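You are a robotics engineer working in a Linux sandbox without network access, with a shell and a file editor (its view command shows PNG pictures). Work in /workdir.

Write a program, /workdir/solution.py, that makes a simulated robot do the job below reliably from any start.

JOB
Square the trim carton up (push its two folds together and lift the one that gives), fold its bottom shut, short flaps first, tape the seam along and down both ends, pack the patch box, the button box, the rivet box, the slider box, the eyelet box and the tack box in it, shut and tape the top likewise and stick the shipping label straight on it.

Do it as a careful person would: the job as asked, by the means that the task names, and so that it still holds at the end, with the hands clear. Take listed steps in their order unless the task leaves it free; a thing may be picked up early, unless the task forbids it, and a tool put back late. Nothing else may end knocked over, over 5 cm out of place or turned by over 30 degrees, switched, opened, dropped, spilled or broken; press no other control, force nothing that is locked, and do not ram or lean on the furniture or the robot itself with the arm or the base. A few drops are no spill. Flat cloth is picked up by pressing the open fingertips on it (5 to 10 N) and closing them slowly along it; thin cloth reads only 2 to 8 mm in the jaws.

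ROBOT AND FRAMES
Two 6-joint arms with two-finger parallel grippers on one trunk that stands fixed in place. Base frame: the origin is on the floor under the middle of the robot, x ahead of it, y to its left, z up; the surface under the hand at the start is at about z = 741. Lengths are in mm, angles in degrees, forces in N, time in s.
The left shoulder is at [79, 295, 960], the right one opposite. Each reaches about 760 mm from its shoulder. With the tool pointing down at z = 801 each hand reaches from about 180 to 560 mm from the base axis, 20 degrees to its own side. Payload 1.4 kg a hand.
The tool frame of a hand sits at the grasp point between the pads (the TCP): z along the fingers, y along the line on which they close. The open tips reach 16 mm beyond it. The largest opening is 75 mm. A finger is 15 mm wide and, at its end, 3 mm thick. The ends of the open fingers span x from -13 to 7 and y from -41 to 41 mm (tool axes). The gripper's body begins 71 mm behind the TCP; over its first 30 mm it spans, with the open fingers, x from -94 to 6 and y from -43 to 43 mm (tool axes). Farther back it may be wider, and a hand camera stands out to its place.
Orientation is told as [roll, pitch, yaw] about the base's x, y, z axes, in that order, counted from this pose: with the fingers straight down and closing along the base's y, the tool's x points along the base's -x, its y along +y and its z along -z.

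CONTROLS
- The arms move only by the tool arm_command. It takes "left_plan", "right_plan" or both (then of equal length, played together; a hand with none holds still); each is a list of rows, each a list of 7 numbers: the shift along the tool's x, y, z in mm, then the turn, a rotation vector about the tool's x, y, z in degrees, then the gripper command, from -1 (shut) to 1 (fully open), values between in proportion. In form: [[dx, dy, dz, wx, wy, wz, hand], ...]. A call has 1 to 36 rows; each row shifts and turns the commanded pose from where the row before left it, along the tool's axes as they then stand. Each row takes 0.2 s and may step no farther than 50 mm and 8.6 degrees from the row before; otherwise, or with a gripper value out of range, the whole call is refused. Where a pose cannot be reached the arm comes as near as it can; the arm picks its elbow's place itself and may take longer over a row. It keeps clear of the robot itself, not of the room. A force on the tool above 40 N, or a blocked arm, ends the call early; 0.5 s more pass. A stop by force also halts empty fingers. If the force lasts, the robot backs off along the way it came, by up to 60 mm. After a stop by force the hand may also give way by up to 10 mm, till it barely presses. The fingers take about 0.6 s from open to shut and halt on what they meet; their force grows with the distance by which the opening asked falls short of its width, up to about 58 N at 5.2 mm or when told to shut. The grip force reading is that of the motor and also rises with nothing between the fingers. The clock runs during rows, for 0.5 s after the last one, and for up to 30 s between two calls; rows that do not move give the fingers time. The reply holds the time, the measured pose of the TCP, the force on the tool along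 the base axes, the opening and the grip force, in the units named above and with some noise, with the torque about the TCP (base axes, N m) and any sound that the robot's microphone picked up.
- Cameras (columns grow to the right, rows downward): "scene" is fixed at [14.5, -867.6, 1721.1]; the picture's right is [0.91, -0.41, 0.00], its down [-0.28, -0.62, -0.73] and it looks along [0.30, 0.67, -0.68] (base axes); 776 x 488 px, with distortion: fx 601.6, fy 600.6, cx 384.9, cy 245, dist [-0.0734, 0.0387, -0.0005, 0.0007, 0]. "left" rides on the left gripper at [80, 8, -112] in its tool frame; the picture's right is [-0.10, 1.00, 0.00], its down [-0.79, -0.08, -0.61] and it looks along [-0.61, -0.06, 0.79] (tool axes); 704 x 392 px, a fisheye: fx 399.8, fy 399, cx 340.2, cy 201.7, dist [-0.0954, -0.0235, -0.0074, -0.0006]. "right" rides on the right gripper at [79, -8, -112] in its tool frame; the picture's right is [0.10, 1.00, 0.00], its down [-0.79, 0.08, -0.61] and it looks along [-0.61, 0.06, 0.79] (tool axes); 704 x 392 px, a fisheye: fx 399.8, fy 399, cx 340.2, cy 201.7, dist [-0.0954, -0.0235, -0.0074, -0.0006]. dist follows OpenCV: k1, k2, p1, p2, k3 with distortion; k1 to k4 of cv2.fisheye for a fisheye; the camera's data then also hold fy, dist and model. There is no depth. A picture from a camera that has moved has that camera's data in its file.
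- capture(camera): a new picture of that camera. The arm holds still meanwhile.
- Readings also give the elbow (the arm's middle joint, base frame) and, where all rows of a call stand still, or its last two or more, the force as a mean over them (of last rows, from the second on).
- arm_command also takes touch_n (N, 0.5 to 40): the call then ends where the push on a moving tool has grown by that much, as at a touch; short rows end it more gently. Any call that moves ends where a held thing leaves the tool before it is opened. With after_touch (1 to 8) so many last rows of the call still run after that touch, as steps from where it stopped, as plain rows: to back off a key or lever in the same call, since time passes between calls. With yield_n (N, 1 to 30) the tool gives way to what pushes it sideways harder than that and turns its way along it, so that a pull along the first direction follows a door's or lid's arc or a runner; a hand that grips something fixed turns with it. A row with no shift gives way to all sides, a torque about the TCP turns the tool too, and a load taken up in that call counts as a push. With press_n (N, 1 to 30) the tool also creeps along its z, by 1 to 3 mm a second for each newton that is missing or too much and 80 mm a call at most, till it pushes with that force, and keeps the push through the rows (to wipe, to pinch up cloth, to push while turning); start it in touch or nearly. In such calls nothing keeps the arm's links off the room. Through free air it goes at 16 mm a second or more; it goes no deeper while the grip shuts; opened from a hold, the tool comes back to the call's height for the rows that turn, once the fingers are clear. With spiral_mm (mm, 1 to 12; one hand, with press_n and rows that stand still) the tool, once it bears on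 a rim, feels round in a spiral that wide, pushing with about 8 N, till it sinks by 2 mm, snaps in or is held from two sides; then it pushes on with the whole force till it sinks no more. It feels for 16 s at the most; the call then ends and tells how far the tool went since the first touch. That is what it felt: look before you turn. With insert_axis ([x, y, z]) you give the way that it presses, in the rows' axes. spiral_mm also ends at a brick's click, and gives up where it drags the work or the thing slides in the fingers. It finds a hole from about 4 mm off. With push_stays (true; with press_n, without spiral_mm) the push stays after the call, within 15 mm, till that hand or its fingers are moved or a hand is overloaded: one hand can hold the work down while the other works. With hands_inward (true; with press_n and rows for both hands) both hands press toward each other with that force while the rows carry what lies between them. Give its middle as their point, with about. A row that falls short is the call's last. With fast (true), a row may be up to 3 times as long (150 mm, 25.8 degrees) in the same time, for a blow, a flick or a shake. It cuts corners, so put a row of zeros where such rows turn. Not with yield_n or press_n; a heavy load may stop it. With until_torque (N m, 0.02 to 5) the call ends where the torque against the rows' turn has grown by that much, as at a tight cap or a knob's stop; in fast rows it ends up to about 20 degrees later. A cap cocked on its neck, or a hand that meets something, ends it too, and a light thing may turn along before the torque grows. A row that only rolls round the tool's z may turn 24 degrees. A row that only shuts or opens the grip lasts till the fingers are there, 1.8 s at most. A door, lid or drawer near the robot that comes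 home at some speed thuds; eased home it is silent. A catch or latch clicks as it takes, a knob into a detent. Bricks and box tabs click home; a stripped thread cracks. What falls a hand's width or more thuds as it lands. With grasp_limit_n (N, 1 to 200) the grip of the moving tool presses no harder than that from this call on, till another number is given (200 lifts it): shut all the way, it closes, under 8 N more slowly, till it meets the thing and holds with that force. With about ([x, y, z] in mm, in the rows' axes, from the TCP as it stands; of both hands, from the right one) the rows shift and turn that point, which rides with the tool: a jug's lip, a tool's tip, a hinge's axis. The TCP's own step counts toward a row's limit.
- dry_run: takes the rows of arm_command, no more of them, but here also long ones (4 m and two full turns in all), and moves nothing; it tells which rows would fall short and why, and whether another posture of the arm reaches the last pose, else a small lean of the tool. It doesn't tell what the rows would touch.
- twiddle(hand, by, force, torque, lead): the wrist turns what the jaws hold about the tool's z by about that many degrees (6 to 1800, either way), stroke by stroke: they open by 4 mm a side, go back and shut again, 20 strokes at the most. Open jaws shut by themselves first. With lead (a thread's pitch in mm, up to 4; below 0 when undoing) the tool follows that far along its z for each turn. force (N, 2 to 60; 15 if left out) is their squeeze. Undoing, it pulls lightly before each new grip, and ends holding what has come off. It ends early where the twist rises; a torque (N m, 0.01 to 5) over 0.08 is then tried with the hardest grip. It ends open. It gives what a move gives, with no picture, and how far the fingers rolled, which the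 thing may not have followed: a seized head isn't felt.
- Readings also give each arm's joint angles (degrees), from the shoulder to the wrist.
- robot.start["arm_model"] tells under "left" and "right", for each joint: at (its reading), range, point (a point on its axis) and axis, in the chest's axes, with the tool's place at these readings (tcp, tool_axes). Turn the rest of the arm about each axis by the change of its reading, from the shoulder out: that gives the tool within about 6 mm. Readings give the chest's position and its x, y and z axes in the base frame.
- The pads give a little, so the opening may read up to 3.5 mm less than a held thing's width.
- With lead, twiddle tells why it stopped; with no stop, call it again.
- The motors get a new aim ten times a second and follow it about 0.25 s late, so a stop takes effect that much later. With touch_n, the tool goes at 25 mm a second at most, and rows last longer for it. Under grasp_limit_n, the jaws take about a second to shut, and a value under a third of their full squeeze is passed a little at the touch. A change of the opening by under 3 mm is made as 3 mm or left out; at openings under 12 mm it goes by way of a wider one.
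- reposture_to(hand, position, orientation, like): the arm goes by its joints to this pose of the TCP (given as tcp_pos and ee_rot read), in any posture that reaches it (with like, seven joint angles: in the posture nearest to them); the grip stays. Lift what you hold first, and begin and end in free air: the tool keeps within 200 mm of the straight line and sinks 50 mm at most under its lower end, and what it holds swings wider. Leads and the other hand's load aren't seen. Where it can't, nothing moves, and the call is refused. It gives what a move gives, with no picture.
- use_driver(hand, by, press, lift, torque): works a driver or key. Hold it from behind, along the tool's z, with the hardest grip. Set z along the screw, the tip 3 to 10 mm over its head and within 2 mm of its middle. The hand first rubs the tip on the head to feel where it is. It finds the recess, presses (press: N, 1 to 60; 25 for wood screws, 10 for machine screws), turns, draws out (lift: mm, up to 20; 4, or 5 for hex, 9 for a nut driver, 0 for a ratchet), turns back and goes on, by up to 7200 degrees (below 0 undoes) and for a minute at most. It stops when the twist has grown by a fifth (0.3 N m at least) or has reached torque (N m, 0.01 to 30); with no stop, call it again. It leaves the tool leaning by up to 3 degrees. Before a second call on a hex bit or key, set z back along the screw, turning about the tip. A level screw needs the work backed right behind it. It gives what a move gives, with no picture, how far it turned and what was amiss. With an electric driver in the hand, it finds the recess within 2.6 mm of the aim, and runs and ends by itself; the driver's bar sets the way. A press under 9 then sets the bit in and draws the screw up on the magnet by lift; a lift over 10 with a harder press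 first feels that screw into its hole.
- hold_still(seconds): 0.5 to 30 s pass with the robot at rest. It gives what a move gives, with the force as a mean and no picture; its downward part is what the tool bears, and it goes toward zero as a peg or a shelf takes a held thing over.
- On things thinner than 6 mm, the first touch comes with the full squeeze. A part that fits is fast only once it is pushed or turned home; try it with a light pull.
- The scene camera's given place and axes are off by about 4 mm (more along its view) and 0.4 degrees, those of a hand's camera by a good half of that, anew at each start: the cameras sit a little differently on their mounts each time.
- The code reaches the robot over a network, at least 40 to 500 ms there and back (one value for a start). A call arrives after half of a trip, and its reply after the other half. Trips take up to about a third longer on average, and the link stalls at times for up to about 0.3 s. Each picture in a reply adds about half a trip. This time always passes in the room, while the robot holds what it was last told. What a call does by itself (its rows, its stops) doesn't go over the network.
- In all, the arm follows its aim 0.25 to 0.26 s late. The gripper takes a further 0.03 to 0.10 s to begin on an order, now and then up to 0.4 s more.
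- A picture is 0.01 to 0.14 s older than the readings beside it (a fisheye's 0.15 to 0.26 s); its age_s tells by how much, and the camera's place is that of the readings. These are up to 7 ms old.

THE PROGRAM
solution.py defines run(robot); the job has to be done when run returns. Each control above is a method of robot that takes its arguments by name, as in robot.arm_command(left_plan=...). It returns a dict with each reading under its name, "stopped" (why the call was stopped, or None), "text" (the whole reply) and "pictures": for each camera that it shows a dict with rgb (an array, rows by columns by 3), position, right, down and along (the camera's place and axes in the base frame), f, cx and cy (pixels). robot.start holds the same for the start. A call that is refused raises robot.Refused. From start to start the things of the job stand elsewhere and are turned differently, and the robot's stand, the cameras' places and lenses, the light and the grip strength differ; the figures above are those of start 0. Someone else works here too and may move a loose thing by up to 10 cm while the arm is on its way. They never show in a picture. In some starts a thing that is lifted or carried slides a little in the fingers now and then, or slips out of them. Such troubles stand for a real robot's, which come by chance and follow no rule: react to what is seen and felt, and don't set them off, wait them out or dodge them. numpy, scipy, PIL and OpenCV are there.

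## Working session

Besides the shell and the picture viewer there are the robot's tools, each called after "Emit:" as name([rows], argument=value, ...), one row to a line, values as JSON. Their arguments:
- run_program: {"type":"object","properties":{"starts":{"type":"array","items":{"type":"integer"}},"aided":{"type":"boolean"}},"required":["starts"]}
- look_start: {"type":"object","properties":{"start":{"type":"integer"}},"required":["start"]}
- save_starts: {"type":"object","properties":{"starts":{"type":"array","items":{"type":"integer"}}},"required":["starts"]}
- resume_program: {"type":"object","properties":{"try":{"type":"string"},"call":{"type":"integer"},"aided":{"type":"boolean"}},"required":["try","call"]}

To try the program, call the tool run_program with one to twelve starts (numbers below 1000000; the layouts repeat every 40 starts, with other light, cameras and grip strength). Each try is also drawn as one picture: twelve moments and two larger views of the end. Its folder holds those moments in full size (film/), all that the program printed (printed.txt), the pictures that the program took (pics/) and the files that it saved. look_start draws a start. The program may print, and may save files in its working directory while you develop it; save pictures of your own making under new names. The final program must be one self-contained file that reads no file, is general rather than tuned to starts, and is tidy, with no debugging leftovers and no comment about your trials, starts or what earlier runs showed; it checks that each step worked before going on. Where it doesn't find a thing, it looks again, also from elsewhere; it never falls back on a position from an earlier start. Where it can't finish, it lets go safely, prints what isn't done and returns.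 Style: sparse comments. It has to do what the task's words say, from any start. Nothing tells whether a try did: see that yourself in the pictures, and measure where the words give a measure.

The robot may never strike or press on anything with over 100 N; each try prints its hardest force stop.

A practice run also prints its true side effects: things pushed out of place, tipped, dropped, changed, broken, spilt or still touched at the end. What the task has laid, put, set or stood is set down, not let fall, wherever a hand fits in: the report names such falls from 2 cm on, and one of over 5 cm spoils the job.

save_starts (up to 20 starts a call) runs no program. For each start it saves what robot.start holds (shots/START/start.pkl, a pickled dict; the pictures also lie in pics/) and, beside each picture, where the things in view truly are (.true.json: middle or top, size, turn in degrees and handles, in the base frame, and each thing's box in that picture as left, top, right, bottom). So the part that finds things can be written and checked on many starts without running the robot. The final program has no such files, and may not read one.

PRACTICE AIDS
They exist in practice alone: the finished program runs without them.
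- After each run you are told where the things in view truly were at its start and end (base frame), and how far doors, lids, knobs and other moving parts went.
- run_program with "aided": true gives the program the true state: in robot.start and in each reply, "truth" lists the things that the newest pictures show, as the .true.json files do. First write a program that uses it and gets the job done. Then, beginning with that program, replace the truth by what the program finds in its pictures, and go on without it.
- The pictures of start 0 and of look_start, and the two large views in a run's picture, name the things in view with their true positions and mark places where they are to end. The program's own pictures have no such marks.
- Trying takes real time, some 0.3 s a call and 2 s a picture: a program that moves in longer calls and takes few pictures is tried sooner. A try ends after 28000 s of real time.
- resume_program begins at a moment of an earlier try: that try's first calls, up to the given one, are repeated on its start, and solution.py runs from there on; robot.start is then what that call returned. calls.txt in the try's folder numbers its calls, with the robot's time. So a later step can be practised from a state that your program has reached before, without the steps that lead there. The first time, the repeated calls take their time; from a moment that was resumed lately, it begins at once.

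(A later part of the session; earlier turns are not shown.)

```bash
cd /workdir && grep -n "def fit_roller" -A32 src/d_see.py; cat tmp/vc.py; cat tmp/lib.py
```

```text
403:def fit_roller(view, guess, across):
404-    """Where the middle of the hanging gun's roller is, by the tape that runs round it; or None."""
405-    aside, up = np.meshgrid(np.arange(-70, 71), np.arange(-42, 36))
406-    hue, rich, _ = hsv(view.sample(guess + across * aside[..., None] + EZ * up[..., None], blur(view.rgb, 0.7)) * view.gain)
407-    tape = np.float32(np.clip((rich - 0.6) / 0.2, 0, 1) * (np.abs(hue - 34) < 9))
408-    _, match, _, (i, j) = cv2.minMaxLoc(cv2.matchTemplate(tape, np.pad(np.ones((22, 49), np.float32), ((6, 0), (6, 6))), cv2.TM_CCOEFF_NORMED))
409-    note("   support %d" % (100 * match))
410-    return guess + across * (i - 40) + EZ * (j - 25) if match > 0.55 else None
411-
412-
413-def gun_about(views, spot):
414-    shapes = [gun_shape(V(*spot[:2], GUN_HEIGHT) - rz(yaw) @ HUB * V(1, 1, 0), rz(yaw), 12) for yaw in range(0, 360, 8)]
415-    shape = locate(shapes, views, square(45, 5), (0,), 6, (4, 2.5, 1.5))
416-    return gun_shape(shape.centre, shape.R)
417-
418-
419-def find_gun(views, table):
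420-    shape = search(views, blobs(views, "tape", GUN_HEIGHT + 10, 130, table), gun_about)
421-    return shape and (shape.centre, shape.R)
422-
423-
424-def label_shape(centre, R, feeder, spacing=5):
425-    sheet = block(centre - EZ * 2.5 * feeder, (LABEL[1] / 2, LABEL[0] / 2, 0), R)
426-    body = faces(block(centre + R @ V(-62, 0, -40), (57, 57, 34), R)) if feeder else []
427-    shape = Shape(centre, R, spacing, body + [sheet])
428-    shape.outline(sheet)
429-    shape.outline(block(sheet[0], sheet[2] - 3, R), 0.5, "white")
430-    for face in body:
431-        shape.outline(face, 0.25)
432-        shape.fill(face, "grey", 0.4, 3)
433-    return shape
434-
435-
exec(open('/workdir/tmp/lib.py').read())
ims=[]
for n in sys.argv[2:]:
    k,vs,a=load(path(n,sys.argv[1]))
    for v in vs:
        im=cv2.resize(v.rgb,None,fx=.8,fy=.8,interpolation=cv2.INTER_AREA).copy()
        cv2.putText(im,n,(4,16),0,0.5,(255,255,0),1); ims.append(im)
save('/workdir/tmp/m.png',ims,2,0.8)
import glob,pickle,json,os,sys
src = "".join(open(f).read() for f in sorted(glob.glob("/workdir/src/*.py")))
exec(src)
np.set_printoptions(suppress=True, linewidth=200, precision=1)
def note(*a,**k): pass
def scene_cam(run, img=None):
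    d=glob.glob('/workdir/runs/%s'%run)[0]; j=json.load(open(d+'/pics/000_scene.json'))
    j=j.get('camera',j); j['rgb']=cv2.imread(img or d+'/pics/000_scene.png')[...,::-1].copy(); return Cam(j)
def edges_of(b):
    c,R,h=b; P=[c+R@(h*V(i,j,0)) for i,j in ((1,1),(1,-1),(-1,-1),(-1,1))]; return list(zip(P,P[1:]+P[:1]))
def draw(cam,img,segs,col=(0,255,255),sc=1):
    for a,b in segs:
        uv=(cam.project(np.linspace(a,b,12))+0.5)*sc-0.5; cv2.polylines(img,[np.round(uv*8).astype(np.int32)],False,col,1,cv2.LINE_AA,3)
    return img
def load(f):
    kind, vs, args = pickle.load(open(f,'rb')); out=[]
    for v in vs:
        c=object.__new__(Cam); c.__dict__.update(v); c.rgb=cv2.imdecode(v['rgb'],1); out.append(c)
    def un(x):
        if isinstance(x,tuple) and len(x)==2 and isinstance(x[0],str) and x[0]=='Carton':
            c=object.__new__(Carton); c.__dict__.update(x[1]); return c
        return x
    return kind,out,[un(x) for x in args]
def save(f,ims,cols=None,gamma=1):
    if not isinstance(ims,list): ims=[ims]
    cols=cols or len(ims)
    ims=[np.dstack([i]*3) if i.ndim==2 else i for i in ims]
    h=max(i.shape[0] for i in ims); w=max(i.shape[1] for i in ims)
    ims=[np.pad(i,((0,h-i.shape[0]+2),(0,w-i.shape[1]+2),(0,0))) for i in ims]
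    while len(ims)%cols: ims.append(ims[0]*0)
    m=np.vstack([np.hstack(ims[k:k+cols]) for k in range(0,len(ims),cols)])[:,:,::-1]
    cv2.imwrite(f,(255*(np.clip(m,0,255)/255.)**gamma).astype(np.uint8))
def I(v): return ",".join("%d" % round(x) for x in np.ravel(v))
def surveys():
    d={}
    for f in sorted(glob.glob('/workdir/runs/*/see_*survey.pkl')): d[int(f.split('/')[-2].split('start')[1])]=f
    return dict(sorted(d.items()))
def seen(views): return {n:t for v in views for n,t in v.truth.items()}
_d=open('/workdir/devlib.py').read()
exec(_d[_d.index('def true_carton'):_d.index('LAYOUT = ')])
def cartons(pat='*'):
    return sorted(glob.glob('/workdir/runs/%s/see_*_carton.pkl'%pat))
def name(f): return f.split('/')[-2].replace('_start',':')+':'+f.split('see_')[1][:3]
def path(n,kind):
    a,b,c=n.split(':'); return '/workdir/runs/%s_start%s/see_%s_%s.pkl'%(a,b,c,kind)
WB=pickle.load(open('/workdir/tmp/wb.pkl','rb')) if os.path.exists('/workdir/tmp/wb.pkl') else {}
_load=load
def load(f):
    k,vs,a=_load(f); st=int(f.split('/')[-2].split('start')[1])
    for v in vs:
        if not hasattr(v,'gain'): v.gain=WOOD/WB.get(st,WB[0])[getattr(v,'side','left')]
        if not hasattr(v,'robot'): v.robot=np.zeros((0,4))
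    return k,vs,a
```

```bash
cd /workdir && cat > tmp/vr.py <<'E'
exec(open('/workdir/tmp/lib.py').read())
ims=[]
for n in sys.argv[1:]:
    k,vs,(C,held,(p,R))=load(path(n,'roller')); v=vs[0]
    g=p+R@(held[0]+held[1]@ROLLER)
    aside, up = np.meshgrid(np.arange(-70, 71,.5), np.arange(60,-42,-.5))
    im=v.sample(g+C.across*aside[...,None]+EZ*up[...,None], blur(v.rgb,0.7))*v.gain
    hue,rich,val=hsv(im); tape=np.clip((rich - 0.6) / 0.2, 0, 1) * (np.abs(hue - 34) < 9)
    im=np.clip(im*(255/np.percentile(im,99)),0,255).astype(np.uint8).copy(); cv2.circle(im,(140,120),3,(0,255,255))
    s=fit_roller(v,g,C.across); print(n, s is not None and I((s-g)@C.R))
    ims+= [cv2.resize(v.rgb,None,fx=.52,fy=.52,interpolation=cv2.INTER_AREA),im,(tape*255).astype(np.uint8)]
save('/workdir/tmp/m.png',ims,3,0.9)
E
python3 tmp/vr.py 116:36:276 116:36:618 116:36:688 $(ls runs/116_start39/see_*roller.pkl | head -1 | sed 's/.*see_/116:39:/;s/_roller.pkl//'); ls runs | wc -l; ls runs/*/see_*roller.pkl | wc -l
```

```text
116:36:276 0,2,-1
116:36:618 0,2,17
116:36:688 0,5,24
116:39:296 0,1,7
261
38
```

View /workdir/tmp/m.png

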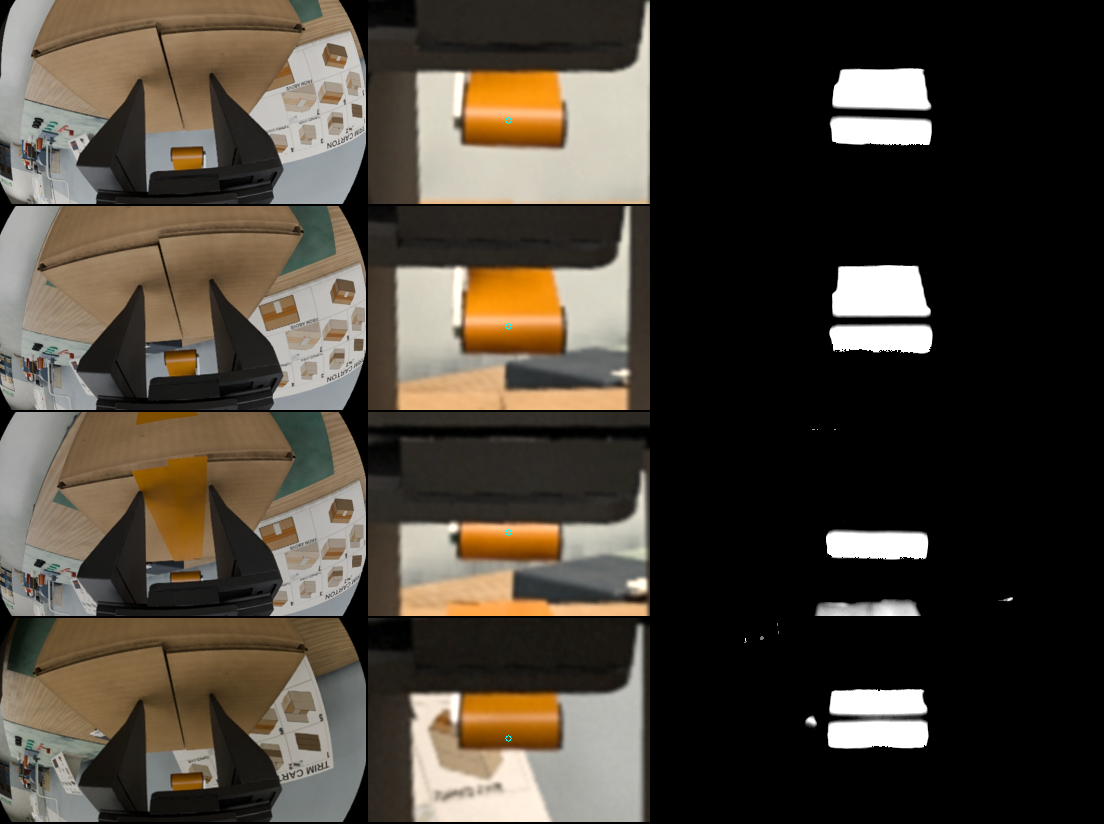

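```bash
cd /workdir && cat > tmp/rr.py <<'E'
exec(open('/workdir/tmp/lib.py').read())
def new(view, guess, across):
    aside, up = np.meshgrid(np.arange(-70, 71), np.arange(-42, 26))
    hue, rich, _ = hsv(view.sample(guess + across * aside[..., None] + EZ * up[..., None], blur(view.rgb, 0.7)) * view.gain)
    tape = np.float32(np.clip((rich - 0.6) / 0.2, 0, 1) * (np.abs(hue - 34) < 9))
    tape = cv2.morphologyEx(tape, cv2.MORPH_CLOSE, np.ones((9, 1)))
    inside = np.pad(np.ones((12, 49), np.float32), ((6, 0), (6, 6)))
    _, match, _, (i, j) = cv2.minMaxLoc(cv2.matchTemplate(tape, inside / inside.sum() - (1 - inside) / (1 - inside).sum(), cv2.TM_CCORR))
    return guess + across * (i - 40) + EZ * (j - 25), match
for f in sorted(glob.glob('/workdir/runs/*/see_*roller.pkl')):
    k,vs,(C,held,(p,R))=load(f); v=vs[0]
    g=p+R@(held[0]+held[1]@ROLLER)
    s=fit_roller(v,g,C.across); t,m=new(v,g,C.across)
    print(name(f), s is not None and I((s-g)@C.R), I((t-g)@C.R), "%.2f"%m, end=' | ')
E
python3 tmp/rr.py; echo; grep -h "flat carton from" runs/*/log.txt | wc -l; for f in runs/*/log.txt; do grep -B3 "both 0 | l u-2[0-9][0-9] h[0-9-]* F [0-9,-]* | r u1[6-9]" $f | grep "flat carton" | tail -1 | awk -v f=$f '{print $5,$8,$10,$13}'; done | sort | awk '{split($1,a,",");split($2,b,","); if (b[2]<-10) print}' | tr '\n' ';'; sed -n 125,131p runs/116_start32/calls.txt | cut -c1-300
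```

```text
107:102:279 0,-6,7 0,-6,8 0.90 | 107:102:661 0,-2,6 0,-2,6 0.93 | 107:120:284 0,0,5 0,0,5 0.95 | 107:120:600 0,0,4 0,0,4 0.94 | 107:121:268 0,-1,4 0,-1,4 0.96 | 107:121:582 0,1,3 0,1,3 0.91 | 107:123:246 0,0,-2 0,-1,-2 0.92 | 107:123:564 0,3,-1 0,3,-1 0.95 | 107:124:269 0,-1,6 0,-1,6 0.94 | 107:124:587 0,-1,4 0,-1,4 0.94 | 107:125:251 0,2,0 0,2,0 0.94 | 107:125:666 0,2,2 0,2,2 0.93 | 107:126:243 0,1,9 0,1,9 0.95 | 107:126:574 0,1,9 0,1,9 0.93 | 107:127:276 0,3,7 0,3,7 0.92 | 107:127:589 0,1,6 0,1,6 0.93 | 107:130:269 0,-2,7 0,-2,7 0.93 | 107:130:620 0,-2,7 0,-2,7 0.92 | 107:131:272 0,0,2 0,-1,2 0.94 | 107:131:575 0,0,7 0,0,7 0.95 | 113:135:377 0,-1,5 0,-1,5 0.93 | 113:139:269 0,-2,6 0,-2,6 0.96 | 113:139:572 0,-2,5 0,-1,5 0.93 | 113:142:253 0,-9,7 0,-9,7 0.93 | 113:142:609 0,-3,6 0,-3,6 0.91 | 113:175:255 0,-4,5 0,-4,5 0.91 | 113:175:597 0,-1,6 0,-1,6 0.92 | 116:30:381 0,1,3 0,1,3 0.93 | 116:30:681 0,1,4 0,1,4 0.93 | 116:36:276 0,2,-1 0,2,0 0.94 | 116:36:618 0,2,17 0,3,-1 0.92 | 116:36:688 0,5,24 0,1,-1 0.93 | 116:38:242 0,-1,6 0,-1,6 0.95 | 116:38:575 0,0,5 0,0,5 0.95 | 116:39:296 0,1,7 0,1,7 0.95 | 116:39:373 0,0,2 0,0,6 0.94 | 116:39:449 0,0,2 0,0,6 0.95 | 116:39:763 0,2,7 0,2,7 0.97 | 
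515
334,-138,747 14,-18 340,-110,747 22,-12;334,-139,747 14,-18 340,-110,747 22,-12;339,-104,747 15,-18 340,-110,747 22,-12;343,-112,747 22,-18 340,-110,747 22,-12;344,-108,747 20,-24 340,-110,747 22,-12;370,-19,747 13,-36 370,-20,747 15,-36;371,-20,747 11,-36 370,-20,747 16,-36;372,-19,747 11,-36 370,-20,747 16,-36;372,-19,747 12,-36 370,-20,747 15,-36;372,-19,747 14,-36 370,-20,747 16,-36;374,-112,747 22,-36 340,-110,747 22,-12;125 265.8 s arm_command
126 267.4 s arm_command
127 268.3 s arm_command
128 269.8 s arm_command
129 271.2 s arm_command
130 272.6 s arm_command
131 273.9 s arm_command
```

```bash
cd /workdir && python3 - <<'E'
exec(open('tmp/ed.py').read())
sub('src/d_see.py','''    aside, up = np.meshgrid(np.arange(-70, 71), np.arange(-42, 36))''','''    aside, up = np.meshgrid(np.arange(-70, 71), np.arange(-42, 26))''')
sub('src/d_see.py','''    _, match, _, (i, j) = cv2.minMaxLoc(cv2.matchTemplate(tape, np.pad(np.ones((22, 49), np.float32), ((6, 0), (6, 6))), cv2.TM_CCOEFF_NORMED))
''','''    without_glint = cv2.morphologyEx(tape, cv2.MORPH_CLOSE, np.ones((9, 1)))
    end = np.pad(np.ones((12, 49), np.float32), ((6, 0), (6, 6)))
    _, match, _, (i, j) = cv2.minMaxLoc(cv2.matchTemplate(without_glint, end / end.sum() - (1 - end) / (1 - end).sum(), cv2.TM_CCORR))
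''')
sub('src/d_see.py','if match > 0.55 else None','if match > 0.7 else None')
E
grep -h "SHORT" runs/*/log.txt | sed 's/#[0-9]* //' | grep -E "rows|, [0-9]" | head -8 | cut -c1-220; grep -h "SHORT" runs/1*/log.txt | wc -l; grep "SHORT" runs/1[01]*/log.txt | grep -v "^runs/116" | cut -c1-200 | head -20
```

```text
21
runs/101_start102/log.txt:  SHORT #473 left  row 3 (row 3: the arm would meet the robot's body; short by 15.0 mm and 1.0 degrees)
runs/101_start88/log.txt:  SHORT #282 right row 3 (row 3: the arm would meet the other arm; short by 4.0 mm and 0.0 degrees)
runs/107_start102/log.txt:  SHORT #411 left  row 3 (row 3: the arm would meet the robot's body; short by 16.0 mm and 1.0 degrees)
runs/113_start142/log.txt:  SHORT #386 left  row 3 (row 3: the arm would meet the robot's body; short by 17.0 mm and 1.0 degrees)
```

```bash
cd /workdir && cat mk.py; cat > t4.py <<'E'
def run(robot):
    job = mkjob(robot); a = job.arms
    plan = Squaring(job.carton, -36); plan.butt(a.point("left", TIP))
    def st(t):
        print(t, a.last["text"][:0], " sent-reading", {s: I(a.sent[s][0] - a.reading(s)[0]) for s in SIDES}, "F", {s: I(a.last[s + "_force"]) for s in SIDES}, "pos", {s: I(a.reading(s)[0]) for s in SIDES})
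    st("start")
    keep = a.correct
    for push in (28, 32):
        paths = {s: a.bend(s, pose, plan.right * SIGN[s] * push - EZ * w, point) for s, (pose, point), w in zip(SIDES, (plan.left_fold(), plan.right_fold(0, 34)), (4, 0))}
        try: a.go(step=5, **paths)
        except HeldBack: print("held", a.last["text"][:700]); break
    st("after")
    z = [[0] * 6 + [-1]] * 3
    a.last = a.robot.arm_command(left_plan=z, right_plan=z); st("still"); print(a.last["text"][:300])
E
NOMOCK=1 python3 mk.py t4.py 116_start32 126
```

```text
"""mk.py test.py [try call]: builds solution.py and runs it on the mock."""
import sys, json, os, glob, traceback, time
R = None
if len(sys.argv) > 2:
    d = glob.glob("/workdir/runs/%s*" % sys.argv[2])[0]
    key = ("step", int(sys.argv[3][1:])) if sys.argv[3][0] == "s" else ("n", int(sys.argv[3]))
    R = [x for x in map(json.loads, open(d + "/state.txt")) if x.get(key[0]) == key[1]][-1]
    R.pop("truth", None); print("resume", d.split("/")[-1], R["n"]); os.environ.setdefault("S", str(int(d.split("start")[-1]) % 40))
src = "".join(open(f).read() for f in sorted(glob.glob("/workdir/src/*.py"))) + "\nRESUME = %r\n" % (R,) + open("devlib.py").read() + open(sys.argv[1]).read()
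if not os.environ.get("DRY"): open("solution.py", "w").write(src)
if os.environ.get("NOMOCK"): compile(src, "s", "exec"); sys.exit()
os.makedirs("tmp/mock%s" % os.environ.get("S", ""), exist_ok=True); os.chdir("tmp/mock%s" % os.environ.get("S", ""))
open("built.py", "w").write(src)
M = {}
exec(compile(src, os.getcwd() + "/built.py", "exec"), M)
exec(open("/workdir/stubs.py").read(), M)
ZONE = []
_bend = M["Arms"].bend
def bend(self, s, pose, force, point):
    out = _bend(self, s, pose, force, point); q = self.solve(s, *out[:2])
    if q is None or self.kin[s].margin(q) < 1.1: M["print"]("! #%d %s bent to a limit" % (M["REC"].n + 1, s))
    return pose
M["Arms"].bend = bend
import numpy as np, pickle
class Mock:
    mock = True
    class Refused(Exception): pass
    def __init__(s):
        d = pickle.load(open("/workdir/shots/%s/start.pkl" % os.environ.get("S", "7"), "rb"))
        s.start = d; s.t = 0; s.held = {}
        s.kin = {h: M["Kin"](d["arm_model"][h], np.array(d["chest position"])) for h in M["SIDES"]}
        if R: d.update(R["last"])
        s.P = {h: (np.array(d[h + "_tcp_pos"], float), M["rpy"](*d[h + "_ee_rot"])) for h in M["SIDES"]}
        if R and R["cmd"]: s.P = {h: tuple(map(np.array, v)) for h, v in R["cmd"].items()}
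        s.q = {h: s.kin[h].ik(*s.P[h], np.array(d[h + "_joint angles"])[M["Kin"].J])[0] for h in M["SIDES"]}
        s.m = dict(s.q)
        s.w = {h: d[h + "_grip_width"] for h in M["SIDES"]}
        d.update(s.reply())
    def reply(s):
        d = {"stopped": None, "time_s": s.t, "text": "", "heard": "snap" if getattr(s, "snap", 0) else ""}
        for h in M["SIDES"]:
            p, Rm = s.kin[h].chain(s.m[h])[:2]
            d.update({h + "_tcp_pos": p.tolist(), h + "_ee_rot": M["to_rpy"](Rm).tolist(), h + "_force": [0,0,0], h + "_finger_force": 0, h + "_torque": [0,0,0], h + "_grip_width": s.w[h], h + "_joint angles": np.insert(s.q[h], 2, 0).tolist()})
        return d
    def arm_command(s, left_plan=None, right_plan=None, **kw):
        plans = {h: r for h, r in (("left", left_plan), ("right", right_plan)) if r}
        low = {}; a = s.a
        def note(k, v, lim):
            if v < lim: low[k] = min(low.get(k, 99), round(v))
        for i in range(len(left_plan or right_plan)):
            for h, rows in plans.items():
                r = rows[i]
                assert np.linalg.norm(r[:3]) <= 50 and np.linalg.norm(r[3:6]) <= 8.6, r
                p, Rm = s.P[h]
                s.P[h] = p + Rm @ r[:3], Rm @ M["from_rotvec"](r[3:6]); s.w[h] = max(round(37.5 * (r[6] + 1)), s.held.get(h, 0))
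                if r[6] > -1: s.held[h] = 0
                elif "grasp_limit_n" in kw:
                    near = [b for b in s.rec.job.boxes.values() if np.linalg.norm(b[0] - p) < 35]
                    s.held[h] = 2 * near[0][2][np.abs(Rm[:, 1] @ near[0][1]).argmax()] if near else 21.8 if h == "right" else 2.5; s.w[h] = s.held[h]
                s.q[h] = s.kin[h].ik(*s.P[h], s.q[h])[0]
                s.m[h] = np.clip(s.m[h], s.q[h] - M["SLACK"], s.q[h] + M["SLACK"])
                note(h[0] + ":joint", s.kin[h].margin(s.q[h]), 5)
            B = {h: a.spheres(h, a.true(h, s.m[h]) + a.droop(h, s.q[h])) for h in M["SIDES"]}
            def lab(h, k):
                n = len(B[h][0]); nl = len(a.load[h]); nf = n - 15 - nl - 17
                return "finger" if k < nf else "body" if k < nf + 12 else "wrist" if k < nf + 14 else "cam" if k < nf + 17 else "load" if k < n - 15 else "arm"
            for h in plans:
                P, r = B[h]
                ZONE.extend((s.rec.n, *x[:2], t) for x, t in zip(P[:-2], r) if x[2] - t < 790)
                for g, boxes in a.room.items():
                    for j, (c, Rb, half) in enumerate(boxes):
                        d = np.linalg.norm(np.maximum(np.abs((P[:-2] - c) @ Rb) - half, 0), axis=1) - r[:-2]
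                        for k in np.where(d < 8)[0]:
                            if (lab(h, k) not in ("finger", "load") or g != "carton" or d[k] < -9 and lab(h, k) == "load") and (lab(h, k), g) not in (("load", "table"), ("finger", "table")): note("%s:%s-%s%d" % (h[0], lab(h, k), g, j), d[k], 8)
                note(h[0] + ":self", (M["cdist"](P[:-13], P[-6:]) - r[:-13, None] - r[-6:]).min(), 15)
            d = M["cdist"](B["left"][0], B["right"][0]) - B["left"][1][:, None] - B["right"][1]
            i, j = np.unravel_index(d.argmin(), d.shape); note(lab("left", i) + "/" + lab("right", j), d.min(), 18 if lab("left", i) + lab("right", j) != "fingerfinger" else 0)
            for h, dd in zip(M["SIDES"], (d, d.T)): dd[len(dd) - 15 - len(a.load[h]):len(dd) - 15] = 999
            i, j = np.unravel_index(d.argmin(), d.shape); note("guard:" + lab("left", i) + "/" + lab("right", j), d.min(), 56 if lab("left", i) + lab("right", j) != "fingerfinger" else 3)
        if low: M["print"]("!", "#%d" % (s.rec.n + 1), " ".join("%s=%d" % kv for kv in low.items()))
        s.t += 0.2 * len(left_plan or right_plan) + 0.8
        f = sys._getframe(1); s.snap = False
        while f: s.snap |= f.f_code.co_name == "run_tape" and f.f_locals.get("lean", 99) < 39; f = f.f_back
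        return s.reply()
    def hold_still(s, seconds): return s.reply()
    def capture(s, camera): return {"pictures": s.start["pictures"], "truth": [t for c in ("scene", "left", "right") for t in json.load(open("/workdir/shots/%s/pics/000_%s.true.json" % (os.environ.get("S", "7"), c)))["things"]]}
t0 = time.time()
try:
    m = Mock(); M["run"](m); print("mock ok, %.0f s (cpu %.0f)" % (m.t, time.time() - t0))
except Exception:
    print("after call", m.rec.n, "".join(l for l in traceback.format_exc().splitlines(True)[-19:] if "^^" not in l and "~~" not in l).replace(os.getcwd(), ""))
np.save("zone.npy", np.array(ZONE))
print("".join(l for l in open("log.txt") if l.startswith(("!", "==")) or os.environ.get("V")))
resume 116_start32 126
```

Emit:
resume_program(try="116_start32", call=126, aided=true)

```text
start 32: the program ran to its end; ended at 270 s after 2 calls; force stops 0; side effects: tc carton is still touched; tc carton right is still touched; tc carton left is still touched; picture: runs/117_start32/film.png
truly, at the start (base frame, mm): trim carton middle [375.0, -25.0, 743.0], turned -90.0 degrees; patch box middle [381.0, 275.0, 758.0], turned -178.0 degrees; trim carton inside top [330.0, -25.0, 829.0], turned -90.0 degrees; button box middle [265.0, 204.0, 757.0], turned -118.0 degrees; rivet box middle [404.0, 197.0, 755.0], turned 41.0 degrees; slider box middle [231.0, 306.0, 755.0], turned 162.0 degrees; eyelet box middle [576.0, -22.0, 755.0], turned 44.0 degrees; tack box middle [578.0, 303.0, 754.0], turned -145.0 degrees; shipping label middle [450.0, -415.0, 815.0], turned -90.0 degrees; red tape gun middle [379.0, -553.0, 769.0], turned 5.0 degrees; trim carton left wall middle [375.0, 10.0, 750.0], turned to 2.0 degrees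 (shut 90.0, open 0.0); trim carton left bottom flap middle [285.0, 10.0, 750.0], turned to 0.0 degrees (shut 90.0, open 0.0); trim carton right bottom flap middle [285.0, -230.0, 746.0], turned to -0.0 degrees (shut 90.0, open 0.0); label feeder middle [511.0, -415.0, 777.0], turned -90.0 degrees; trim carton left top flap middle [465.0, 10.0, 750.0], turned to 0.0 degrees (shut 90.0, open 0.0); trim carton right wall middle [375.0, -230.0, 746.0], turned to 2.0 degrees (shut 90.0, open 0.0)
truly, at the end (base frame, mm): trim carton middle [380.0, -2.0, 743.0], turned -90.0 degrees; patch box middle [374.0, 463.0, 758.0], turned -75.0 degrees; trim carton inside top [335.0, -2.0, 829.0], turned -90.0 degrees; button box middle [433.0, 383.0, 757.0], turned 105.0 degrees; rivet box middle [371.0, 302.0, 755.0], turned 30.0 degrees; slider box middle [231.0, 306.0, 755.0], turned 162.0 degrees; eyelet box middle [313.0, 377.0, 754.0], turned 29.0 degrees; tack box middle [578.0, 303.0, 754.0], turned -145.0 degrees; shipping label middle [450.0, -415.0, 815.0], turned -90.0 degrees; trim carton left wall middle [379.0, 36.0, 769.0], turned to 15.4 degrees (shut 90.0, open 0.0); trim carton right wall middle [380.0, -205.0, 765.0], turned to 15.4 degrees (shut 90.0, open 0.0); trim carton right bottom flap middle [290.0, -205.0, 765.0], turned to -0.0 degrees (shut 90.0, open 0.0); trim carton left bottom flap middle [289.0, 36.0, 769.0], turned to -0.0 degrees (shut 90.0, open 0.0); trim carton back wall middle [380.0, -166.0, 792.0], turned to 164.6 degrees (shut 90.0, open 0.0); trim carton left top flap middle [469.0, 37.0, 769.0], turned to -0.0 degrees (shut 90.0, open 0.0); trim carton back bottom flap middle [286.0, -166.0, 792.0], turned to -0.0 degrees (shut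 90.0, open 0.0)
truly, parts that move: trim carton left wall turns from 90 (shut) to 0 (open) degrees: 2 at the start, 2 to 15.4 on the way, 15.4 at the end; trim carton left bottom flap turns from 90 (shut) to 0 (open) degrees: 0 at the start, 0 to 0 on the way, -0 at the end; trim carton right bottom flap turns from 90 (shut) to 0 (open) degrees: -0 at the start, -0 to -0 on the way, -0 at the end; trim carton left top flap turns from 90 (shut) to 0 (open) degrees: 0 at the start, 0 to 0 on the way, -0 at the end; trim carton right wall turns from 90 (shut) to 0 (open) degrees: 2 at the start, 2 to 15.4 on the way, 15.4 at the end; trim carton back wall turns from 90 (shut) to 0 (open) degrees: 178 at the start, 164.6 to 178 on the way, 164.6 at the end; trim carton front bottom flap turns from 90 (shut) to 0 (open) degrees: 0 at the start, 0 to 0 on the way, 0 at the end; trim carton back bottom flap turns from 90 (shut) to 0 (open) degrees: 0 at the start, 0 to 0 on the way, -0 at the end
```

```bash
cd /workdir && cut -c1-420 runs/117_start32/log.txt | grep -vE "^(left|right)_(tcp|ee|torque|grip|finger|joint|elbow|force)" | head -20; echo; grep -h -E "^#[0-9]+ both (12|16|20|24|28|32) \| l u-2[0-9]+ h[0-9-]+ F [0-9,-]+ \| r u1[0-9][0-9]" runs/1[01]*/log.txt | awk '{print $3}' | sort -n | uniq -c | tr '\n' ';'
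```

```text
start   sent-reading {'left': '-14,-37,26', 'right': '-51,74,15'} F {'left': '-1,18,4', 'right': '1,-19,3'} pos {'left': '365,124,760', 'right': '357,-290,799'}
  SHORT #127 right row 2 (row 2: the arm would meet the robot's body; short by 4.0 mm and 1.0 degrees)
held time_s: 268.4
right hand out of reach, approached as far as the arm can: row 2 (row 2: the arm would meet the robot's body; short by 4.0 mm and
after   sent-reading {'left': '0,0,0', 'right': '0,0,0'} F {'left': '0,20,2', 'right': '0,-21,2'} pos {'left': '365,124,761', 'right': '357,-289,800'}
still   sent-reading {'left': '0,0,0', 'right': '0,0,0'} F {'left': '-1,20,2', 'right': '-1,-20,2'} pos {'left': '365,124,761', 'right': '357,-289,800'}
time_s: 269.7
left_mean force: [-0.58, 19.47, 2.07]

     85 12;     29 16;     29 20;     29 24;     24 28;      9 32;
```

```bash
cd /workdir/tmp && cat st.py && cat > q1.py <<'E'
exec(open('st.py').read())
job=jobat('116_start32',126); a=job.arms
def clear(C,pitch,push):
    plan=Squaring(C,pitch); pose,pt=plan.right_fold(0,34)
    try: b=a.bend('right',pose,-plan.right*push,pt)
    except Failed: return None
    q=a.solve('right',*b[:2])
    with a.supposing(SHUT,*[k for k in a.room if k!='fixed']):
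        P,r=a.spheres('right',q); c,R,h=a.room['fixed'][0]
        d=np.linalg.norm(np.maximum(np.abs(P[:-2]-c)-h,0),axis=1)-r[:-2]; k=d.argmin()
        s=(cdist(P[:-13], P[-6:]) - r[:-13, None] - r[-6:])
        return "%d self %d (%s r%d) m%d"%(d[k],s.min(),I(P[k]),r[k],a.kin['right'].margin(q))
C=job.carton
for push in (0,24,28,32): print(push, clear(C,-36,push))
for x,y,p in ((340,-110,-12),(344,-108,-24),(334,-138,-18),(370,-20,-36),(400,-100,0),(310,-110,0),(325,-110,-6)):
    print(x,y,p,[clear(C.rested((x,y),lying(0)),p,f) for f in (28,32)])
E
python3 q1.py
```

```text
from lib import *
import base64
def states(run): return {x['n']:x for x in map(json.loads,open('/workdir/runs/%s/state.txt'%run))}
class R_: pass
def jobat(run,n):
    x=states(run)[n]; r=R_(); r.start=pickle.load(open('/workdir/shots/0/start.pkl','rb')); r.start.update(x['last']); job=Job(r); a=job.arms
    fixed={k:a.room[k] for k in ('fixed','table')}
    d,a.error,a.weight,a.load,a.room,a.slack,a.holds,a.gain=pickle.loads(base64.b64decode(x['job'])); a.room.update(fixed)
    for k,(cls,v) in d.items():
        if cls: o=object.__new__(globals()[cls]); o.__dict__.update(v); v=o
        setattr(job,k,v)
    a.sent={s:(np.array(v[0]),np.array(v[1])) for s,v in x['cmd'].items()}; a.grip=x['grip']; a.correct(a.error); return job
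def nearest(a,s,q,groups=None,top=3):
    P,r=a.spheres(s,q); n=len(P); nl=len(a.load[s]); nf=n-15-nl-17; out=[]
    lab=lambda k:"finger" if k<nf else "body" if k<nf+12 else "wrist" if k<nf+14 else "cam" if k<nf+17 else "load" if k<n-15 else "arm%d"%(k-n+15)
    for g,B in a.room.items():
        if groups and g not in groups: continue
        for j,(c,T,h) in enumerate(B):
            d=(np.linalg.norm(np.maximum(np.abs((P-c)@T)-h,0),axis=1)-r)[:-2]; k=d.argmin(); out.append((int(d[k]),'%s%d-%s@%s'%(g,j,lab(k),I(P[k]))))
    return sorted(out)[:top]
0 15 self 85 (222,-343,836 r34) m23
24 -28 self 37 (179,-293,861 r34) m21
28 -34 self 32 (172,-287,868 r34) m20
32 -32 self 28 (165,-282,875 r34) m20
340 -110 -12 ['18 self 40 (195,-305,920 r34) m35', '23 self 34 (192,-299,928 r34) m32']
344 -108 -24 ['-9 self 24 (166,-294,898 r34) m26', '-1 self 19 (161,-288,905 r34) m26']
334 -138 -18 ['8 self 17 (167,-318,915 r34) m33', '17 self 9 (163,-311,924 r34) m30']
370 -20 -36 ['-10 self 82 (197,-217,865 r34) m17', '-14 self 81 (193,-214,869 r34) m17']
400 -100 0 ['48 self 111 (90,-305,959 r38) m35', '48 self 106 (90,-305,959 r38) m34']
310 -110 0 ['35 self 41 (201,-314,937 r34) m38', '41 self 38 (199,-308,944 r34) m35']
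325 -110 -6 ['27 self 39 (197,-310,930 r34) m37', '33 self 35 (195,-304,937 r34) m33']
```

```bash
cd /workdir && python3 - <<'E'
exec(open('tmp/ed.py').read())
sub('src/b_arms.py','''            stopped = self.last["stopped"] or ("held back" if "would meet" in self.last["text"] else "")
            if stopped:
                self.sent.update({s: self.reading(s) for s in SIDES if s in paths or s in stopped})
                self.correct(self.error)
            if "robot's body" in self.last["text"]:
                _, _, trunk = self.room["fixed"][0]
                trunk[0] += 4
''','''            stopped, held_back = self.last["stopped"] or "", self.mind_shortfall()
            if stopped:
                self.sent.update({s: self.reading(s) for s in SIDES if s in paths or s in stopped})
                self.correct(self.error)
''')
sub('src/b_arms.py','''            if stopped and not slipped:
                raise (Failed if self.last["stopped"] else HeldBack)("an arm was stopped")
            first += max(int(slipped[1]) - 1, 0) if slipped else 36
''','''            if (stopped or held_back) and not slipped:
                raise (Failed if stopped else HeldBack)("an arm was stopped")
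            first += max(int(slipped[1]) - 1, 0) if slipped else 36

    def mind_shortfall(self):
        """Tells whether the robot has kept an arm off itself; its aim then lies that much nearer to the hand."""
        found = re.findall(r"(left|right) hand out of reach.*would meet (.*?); short by ([\\d.]+) mm", self.last["text"])
        for s, what, short in found:
            (p, R), (at, H) = self.sent[s], self.reading(s)
            part = min(1, float(short) / (norm(at - p) + 1e-9))
            self.sent[s] = p + (at - p) * part, R @ from_rotvec(rotvec(R.T @ H) * part)
            self.correct(self.error)
            _, _, trunk = self.room["fixed"][0]
            trunk[0] += 4 * ("body" in what)
        return bool(found)
''')
sub('src/f_job.py','''                arms.go(rows=3, **{s: (*arms.pose(s), max(arms.grip[s], opening(arms.width(s) + 15)))})
                arms.go(step=15, **{s: arms.first_in_reach(s, back(arms.pose(s), 55), raised(arms.pose(s), 55), arms.pose(s))})
''','''                with suppress(HeldBack):
                    arms.go(rows=3, **{s: (*arms.pose(s), max(arms.grip[s], opening(arms.width(s) + 15)))})
                with suppress(HeldBack):
                    arms.go(step=15, **{s: arms.first_in_reach(s, back(arms.pose(s), 55), raised(arms.pose(s), 55), arms.pose(s))})
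''')
sub('src/f_job.py','''        enough = min(14, self.squaring_room(goal)[0] - 3)
        for drags in range(5):
            carton, room = self.carton, self.squaring_room(self.carton)[0]
''','''        most_room, least_pitch = self.squaring_room(goal)
        for drags in range(5):
            carton, (room, pitch) = self.carton, self.squaring_room(self.carton)
''')
sub('src/f_job.py','''            if abs(carton.yaw) < 10 and carton.centre[0] < 425 and room > enough - 3 * drags:
''','''            if (abs(carton.yaw) < 10 and carton.centre[0] < 425 and room > min(14, most_room - 3) - 3 * drags
                    and pitch >= least_pitch - 6 - 6 * drags):
''')
sub('src/f_job.py','''        arms.go(step=step, **{s: arms.bend(s, pose, plan.right * SIGN[s] * push - EZ * weight, point)
                              for s, (pose, point), weight in zip(SIDES, (left, right), down)})
''','''        with suppress(HeldBack):
            arms.go(step=step, **{s: arms.bend(s, pose, plan.right * SIGN[s] * push - EZ * weight, point)
                                  for s, (pose, point), weight in zip(SIDES, (left, right), down)})
''')
E
grep -A1 "SHORT" runs/113_start142/log.txt | cut -c1-200; W=140 ./lg.sh 116 30 "found table" "== 2" | grep -E "patch|shift|nudge|TROUBLE|found table|flat" | sed 's/make_room.*//'; W=140 ./lg.sh 116 36 "found table" "== 1" | grep -E "eyelet|nudge" | sed 's/make_room.*//';  W=140 ./lg.sh 116 39 "found table" "== 1" | grep -E "slider" | sed 's/make_room.*//'
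```

```text
  SHORT #386 left  row 3 (row 3: the arm would meet the robot's body; short by 17.0 mm and 1.0 degrees)
#386 TROUBLE an arm was stopped pack:2223>pick:2039>grasp:2028>reach:427>go:416>play:396
#30 found table 268 467 -822
     patch box 678,-48,759 102 h36 e 1,13,1 1.5 tilt 0 sup 35,0,466
#30 shift button box left (1, 1, 0, 0, np.float64(0.0)) from [390. 143.] to [410. 400.]
#36 TROUBLE the button box is not where it was 
#56 shift button box left (1, -1, 0, 0, np.float64(0.0)) from [322.5 124.5] to [410. 400.]
#71 shift tack box left (1, -1, 15, 0, np.float64(0.0)) from [564.8 176.7] to [510. 400.]
#85 shift eyelet box left (1, -1, 42, 0, np.float64(0.0)) from [656.5 124.9] to [330. 380.]
#100 shift patch box right (0, 1, 42, 0, np.float64(0.0)) from [677.5 -47.8] to [410. 200.]
#103 patch box 693,-47,749 102 h36 e -1,-3,-9 0.7 tilt 0 sup 41,53,54
#103 TROUBLE the patch box lies otherwise than planned for 
#108 shift patch box right (0, 1, 42, 0, np.float64(13.0)) from [693.1 -46.6] to [410. 200.]
#111 patch box 694,-49,749 102 h36 e -3,-3,-9 0.6 tilt 0 sup 40,54,54
#115 patch box NONE sup -2,58,55 -2,58,55
#115 TROUBLE the patch box is not where it was 
#135 search patch box
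#135 patch box found 682,-36,759 104 h36 e 12,5,1 2.8 tilt 0 sup 35,20,65
#135 shift patch box right (0, 1, 42, 0, np.float64(13.0)) from [681.9 -35.7] to [410. 200.]
#138 patch box 693,-45,749 102 h36 e 0,-3,-9 1.3 tilt 0 sup 40,55,54
#141 patch box NONE sup 1,57,56 1,57,56
#141 TROUBLE the patch box is not where it was 
#161 search patch box
#161 patch box found 680,-37,759 102 h36 e 11,8,1 1.5 tilt 0 sup 29,21,94
#161 shift patch box right (0, 1, 42, 0, np.float64(0.0)) from [680.2 -37.3] to [410. 200.]
#164 patch box 694,-47,749 102 h36 e -1,-3,-9 0.6 tilt 0 sup 40,57,54
#164 TROUBLE the patch box lies otherwise than planned for 
#169 shift patch box right (0, 1, 42, 0, np.float64(13.0)) from [693.7 -46.7] to [410. 200.]
#172 patch box 695,-46,748 101 h36 e -1,-5,-10 0.1 tilt 0 sup 40,53,54
#176 patch box 697,-48,751 95 h36 e -3,-7,-7 -5.6 tilt 0 sup 33,55,39
#179 grasped patch box (0, 1, 42, 0, np.float64(13.0)) w 68.6
#185 patch box 411,202,756 125 h36 e -1,-4,-2 -0.9 tilt 0 sup 38,58,54
#185 shift patch box left (1, -1, 0, 15, np.float64(0.0)) from [411.5 201.6] to [550. 280.]
#188 patch box 410,198,753 126 h36 e -2,-1,-5 0.3 tilt 0 sup 28,91,49
#190 patch box 409,198,754 125 h36 e -3,0,-4 -0.9 tilt 0 sup 30,98,50
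#193 grasped patch box (1, -1, 0, 15, np.float64(0.0)) w 50.4
#199 patch box 553,281,754 103 h36 e -1,0,-4 -0.3 tilt 0 sup 28,98,49
#199 shift rivet box left (1, -1, 0, 0, np.float64(0.0)) from [477.6 294.5] to [450. 320.]
#201 patch box 556,282,759 103 h36 e -1,-3,1 0.4 tilt 0 sup 26,79,55
#214 flat carton from 442,-188,747 19 room 6,-18 to 400,-110,747 0 room 22,0
#227 flat carton from 400,-116,747 2 room 22,0 to 400,-110,747 0 room 22,0
#227 flat carton from 400,-116,747 2 room 22,0 to 400,-110,747 0 room 22,0
     eyelet box 662,-26,755 100 h28 e 1,10,1 -1.0 tilt 0
#76 shift eyelet box right (0, 1, 42, 0, np.float64(0.0)) from [662.  -25.7] to [410. 200.]
#79 eyelet box 671,-24,747 102 h28 e 1,1,-7 0.7 tilt 0 sup 25,51,57
#83 eyelet box 674,-24,748 101 h28 e 1,-2,-6 -0.3 tilt 0 sup 35,30,48
#83 TROUBLE the eyelet box lies otherwise than planned for 
#88 shift eyelet box right (0, 1, 42, 15, np.float64(8.0)) from [673.5 -23.5] to [410. 200.]
#91 eyelet box 677,-23,744 101 h28 e 1,-5,-10 0.3 tilt 0 sup 22,51,65
#91 TROUBLE the eyelet box lies otherwise than planned for 
#96 nudge right 55,15,-82 depth 16 from [676.6 -22.9] by -10,49,0 room 16
#99 eyelet box 674,-27,746 101 h28 e -2,-1,-8 0.0 tilt 0 sup 25,84,32
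#107 eyelet box 671,21,747 97 h28 e -1,-3,-7 -0.6 tilt 0 sup 25,83,35
#107 shift eyelet box left (0, 1, 42, -30, np.float64(8.0)) from [670.7  20.5] to [470. 520.]
#110 eyelet box 668,22,748 98 h28 e 1,0,-6 0.4 tilt 0 sup 26,63,68
#112 eyelet box 671,21,747 98 h28 e -1,-3,-7 0.4 tilt 0 sup 32,62,60
#115 grasped eyelet box (0, 1, 42, -30, np.float64(8.0)) w 60.2
#121 eyelet box 475,518,751 94 h28 e -2,-1,-3 1.5 tilt 0 sup 35,54,66
     slider box 418,277,756 45 h30 e 0,0,1 0.3 tilt 0
#48 slider box 421,276,756 45 h30 e 2,-3,1 0.4 tilt 0 sup 27,97,59
#61 shift slider box left (1, 1, 0, 0, np.float64(0.0)) from [421.2 276.2] to [370. 300.]
#63 slider box 419,278,753 45 h30 e 1,0,-2 -0.3 tilt 0 sup 28,98,50
#66 slider box NONE sup -5,0,1 -5,0,1
#66 TROUBLE the slider box is not where it was 
#86 search slider box
#86 slider box found 348,332,756 48 h30 e 0,-1,1 -0.8 tilt 0 sup 31,75,208
```

```bash
cd /workdir && sed -n '/^def box_shape/,/^def gun_shape/p' src/d_see.py; sed -n '/^def locate/,/^def carton_shape/p' src/d_see.py | head -90
```

```text
def box_shape(name, place, R, paper, spacing=5):
    """R's last column points out of the label, whose paper is only pale in a hand's shade; the long sides bear print."""
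    half = BOXES[name] / 2
    centre = V(*place[:2], TABLE + np.abs(R[2]) @ half)
    sheets, label = faces(block(centre, half, R)), block(centre + R[:, 2] * half[2], half * V(0.88, 0.8, 0), R)
    shape = Shape(centre, R, spacing, sheets)
    for k, sheet in enumerate(sheets):
        shape.outline(sheet, 0.6)
        if k != 4:
            shape.fill(sheet, BOX_PAINT[name], 0.3 if k in (2, 3) else 0.6)
    shape.outline(label)
    shape.fill(label, paper, 0.3)
    shape.outline(block(label[0], half * V(0.94, 0.9, 0), R), 0.3, BOX_PAINT[name])
    return shape


def box_of(name, shape):
    """The block, with its longer level side first, that a fitted box fills."""
    up = np.abs(shape.R[2]).argmax()
    order = [i for i in range(3) if i != up] + [up]
    return block(shape.centre, BOXES[name][order] / 2, rz(heading(shape.R[:, order[0]])))


def box_about(name, tipped, views, spot, paper="white"):
    tilts = (np.eye(3), turn(EX, 180), turn(EX, 90), turn(EX, -90), turn(EY, 90), turn(EY, -90))[:6 if tipped else 1]
    shapes = [shape.moved(0, yaw) for shape in [box_shape(name, spot, R, paper, 8) for R in tilts] for yaw in range(0, 180, 15)]
    shape = locate(shapes, views, square(28, 4), (0,))
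    return box_shape(name, shape.centre, shape.R, paper)


def fit_box(view, name, guess, share=0.25):
    """The box near a guess, however it lies; or None."""
    shape = close_up([box_shape(name, guess[0], rz(yaw) @ guess[1], "pale") for yaw in (-15, 0, 15)], view, 20, (-5, 0, 5))
    if shape.support([view])[1] < 0.7:
        shape = close_up([shape, box_about(name, True, [view], guess[0], "pale")], view, 5, (-2, 0, 2))
    centre, R, half = box_of(name, shape)
    if sure(shape, [view], 0.1, 0.08 if is_tipped((centre, R, half)) else 0.2, share) or sure(shape, [view], 0.03, 0.6, share):
        return centre, R if R[:, 0] @ guess[1][:, 0] > 0 else R @ rz(180), half
    return None


def find_box(views, name, table, others, boxes, tipped):
    """A box anywhere on the table but at the blocks of other things and boxes."""
    def possible(shape):
        return table.holds(shape.centre) and all(norm((shape.centre - box[0])[:2]) > 20 for box in boxes)

    spots = [spot for spot in blobs(views, BOX_PAINT[name], TABLE + 16, 55, table, 16, 30) if distance([spot], others) > 8]
    shape = search(views, spots, partial(box_about, name, tipped), others, possible)
    return shape and box_of(name, shape)


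def in_carton(views, name, carton):
    """Whether a box's colour shows through the mouth of the open carton."""
    mouth = carton.top() + EZ * 30 + (square(100, 2) * V(1, 0.7, 0)).reshape(101, 101, 3) @ carton.R.T
    seen = [(evidence(view, 1, (mouth - view.p) @ view.R, LAYER[BOX_PAINT[name]]) > 0.3).sum() for view in views]
    note("   %s in the carton: %s" % (name, seen))
    return max(seen) > 6


def gun_shape(origin, R, spacing=6):
def locate(shapes, views, shifts, turns, count=6, steps=(2.5, 1.5, 0.7)):
    """Of several shapes, the one that fits best, moved to where it does."""
    peaks = []
    for shape in shapes:
        scores = shape.scores(views, 0, shifts, turns)
        top = scores.max(0)
        for _ in range(count):
            k = top.argmax()
            peaks.append((top[k], shape, shifts[k], turns[scores[:, k].argmax()]))
            top = np.where(np.linalg.norm(shifts - shifts[k], axis=1) < shape.spacing, -np.inf, top)
    peaks.sort(key=lambda peak: -peak[0])
    return best(shape.moved(shift, angle).settled(views, steps) for _, shape, shift, angle in peaks[:count])


def close_up(shapes, view, reach, turns):
    """Like locate, in one near picture; the thing's height is left free, as the hand's own may be a little off."""
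    ray = unit(shapes[0].centre - view.p)
    shape = locate([shape.moved(ray * far, 0) for shape in shapes for far in (-9, 0, 9)], [view], square(reach, 2.5), turns, 6, (2.1, 1))
    return best(shape.moved(ray * far, 0).settled([view], (1, 0.5)) for far in np.arange(-6, 7, 1.5))


def sure(shape, views, edges, paint, share=0.15):
    """Whether the pictures bear a fitted shape out."""
    found = shape.support(views)
    note("   support %s" % I(V(*found) * 100))
    return found[0] > edges and found[1] > paint and found[2] > share


def showing(views, point, screens=()):
    """The pictures that show a point, the nearest first."""
    views = [view for view in views if evidence(view, 0, ((point - view.p) @ view.R)[None, None], LAYER["any"]) > 0.3]
    return sorted((view for view in views if not screens or not hidden(view.p, point[None], screens)), key=lambda view: norm(view.p - point))


# ---------------------------------------------------------------- seeing the carton

def tape_band(carton, way=1, length=LONG):
    return block(carton.centre + carton.end * way * (HINGE[0] + 1.2), (length, 24, 0), carton.R)


def carton_shape(carton, spacing=8):
```

```bash
cd /workdir && cat tmp/vb.py | head -30; cat > tmp/vb2.py <<'E'
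exec(open('/workdir/tmp/lib.py').read())
ims=[]
_sure=sure
def sure(shape,views,*a):
    global LAST; LAST=shape; return _sure(shape,views,*a)
for n in sys.argv[1:]:
    k,vs,(nm,guess)=load(path(n,'box')); v=vs[0]
    b=fit_box(v,nm,guess); s=LAST; t=v.truth.get(nm)
    print(n,nm,I(guess[0]),'->',I(s.centre),I(s.R[2]),I(V(*s.support([v]))*100),t and I(t['centre']))
    im=v.rgb.copy()
    for f in faces(block(s.centre,BOXES[nm]/2,s.R)): draw(v,im,edges_of(f))
    ims+=[im]
save('/workdir/tmp/m.png',[cv2.resize(i,None,fx=.8,fy=.8,interpolation=cv2.INTER_AREA) for i in ims],2,0.8)
E
python3 tmp/vb2.py 116:30:111 116:30:115 116:30:141 116:30:176; ls runs/114_start38/pics | tail -70 | grep png | tr '\n' ' '
```

```text
exec(open('/workdir/tmp/lib.py').read())
ims=[]
for n in sys.argv[1:]:
    k,vs,(nm,guess)=load(path(n,'box')); v=vs[0]; b=fit_box(v,nm,guess); t=v.truth.get(nm)
    im=(255*np.clip(v.rgb*v.gain/255.,0,1)**.7).astype(np.uint8)
    def dr(b,col):
        top=(b[0]+EZ*b[2][2],b[1],b[2]); draw(v,im,edges_of(top),col)
    if b: dr(b,(0,255,255))
    dr(guess,(255,0,255))
    cv2.putText(im,n,(170,16),0,0.5,(255,255,0),1); ims.append(im[:330,160:540])
save('/workdir/tmp/m.png',ims,3)
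116:30:111 patch box 693,-47,759 -> 694,-49,749 0,0,1 40,54,54 690,-46,758
116:30:115 patch box 694,-49,749 -> 693,-47,756 0,0,1 -2,58,55 690,-46,758
116:30:141 patch box 693,-45,749 -> 695,-45,755 0,0,1 1,57,56 690,-46,758
116:30:176 patch box 695,-46,748 -> 697,-48,751 0,0,1 33,55,39 690,-46,758
167_left.png 172_left.png 176_left.png 177_right.png 181_left.png 183_left.png 185_left.png 187_left.png 189_left.png 192_left.png 194_left.png 196_left.png 198_left.png 203_left.png 204_right.png 207_left.png 209_left.png 212_left.png 214_left.png 216_left.png 218_left.png 220_left.png 222_left.png 227_left.png 231_left.png 232_right.png 236_left.png 238_left.png 240_left.png 242_left.png 244_left.png 246_left.png 248_left.png 251_left.png 255_left.png 
```

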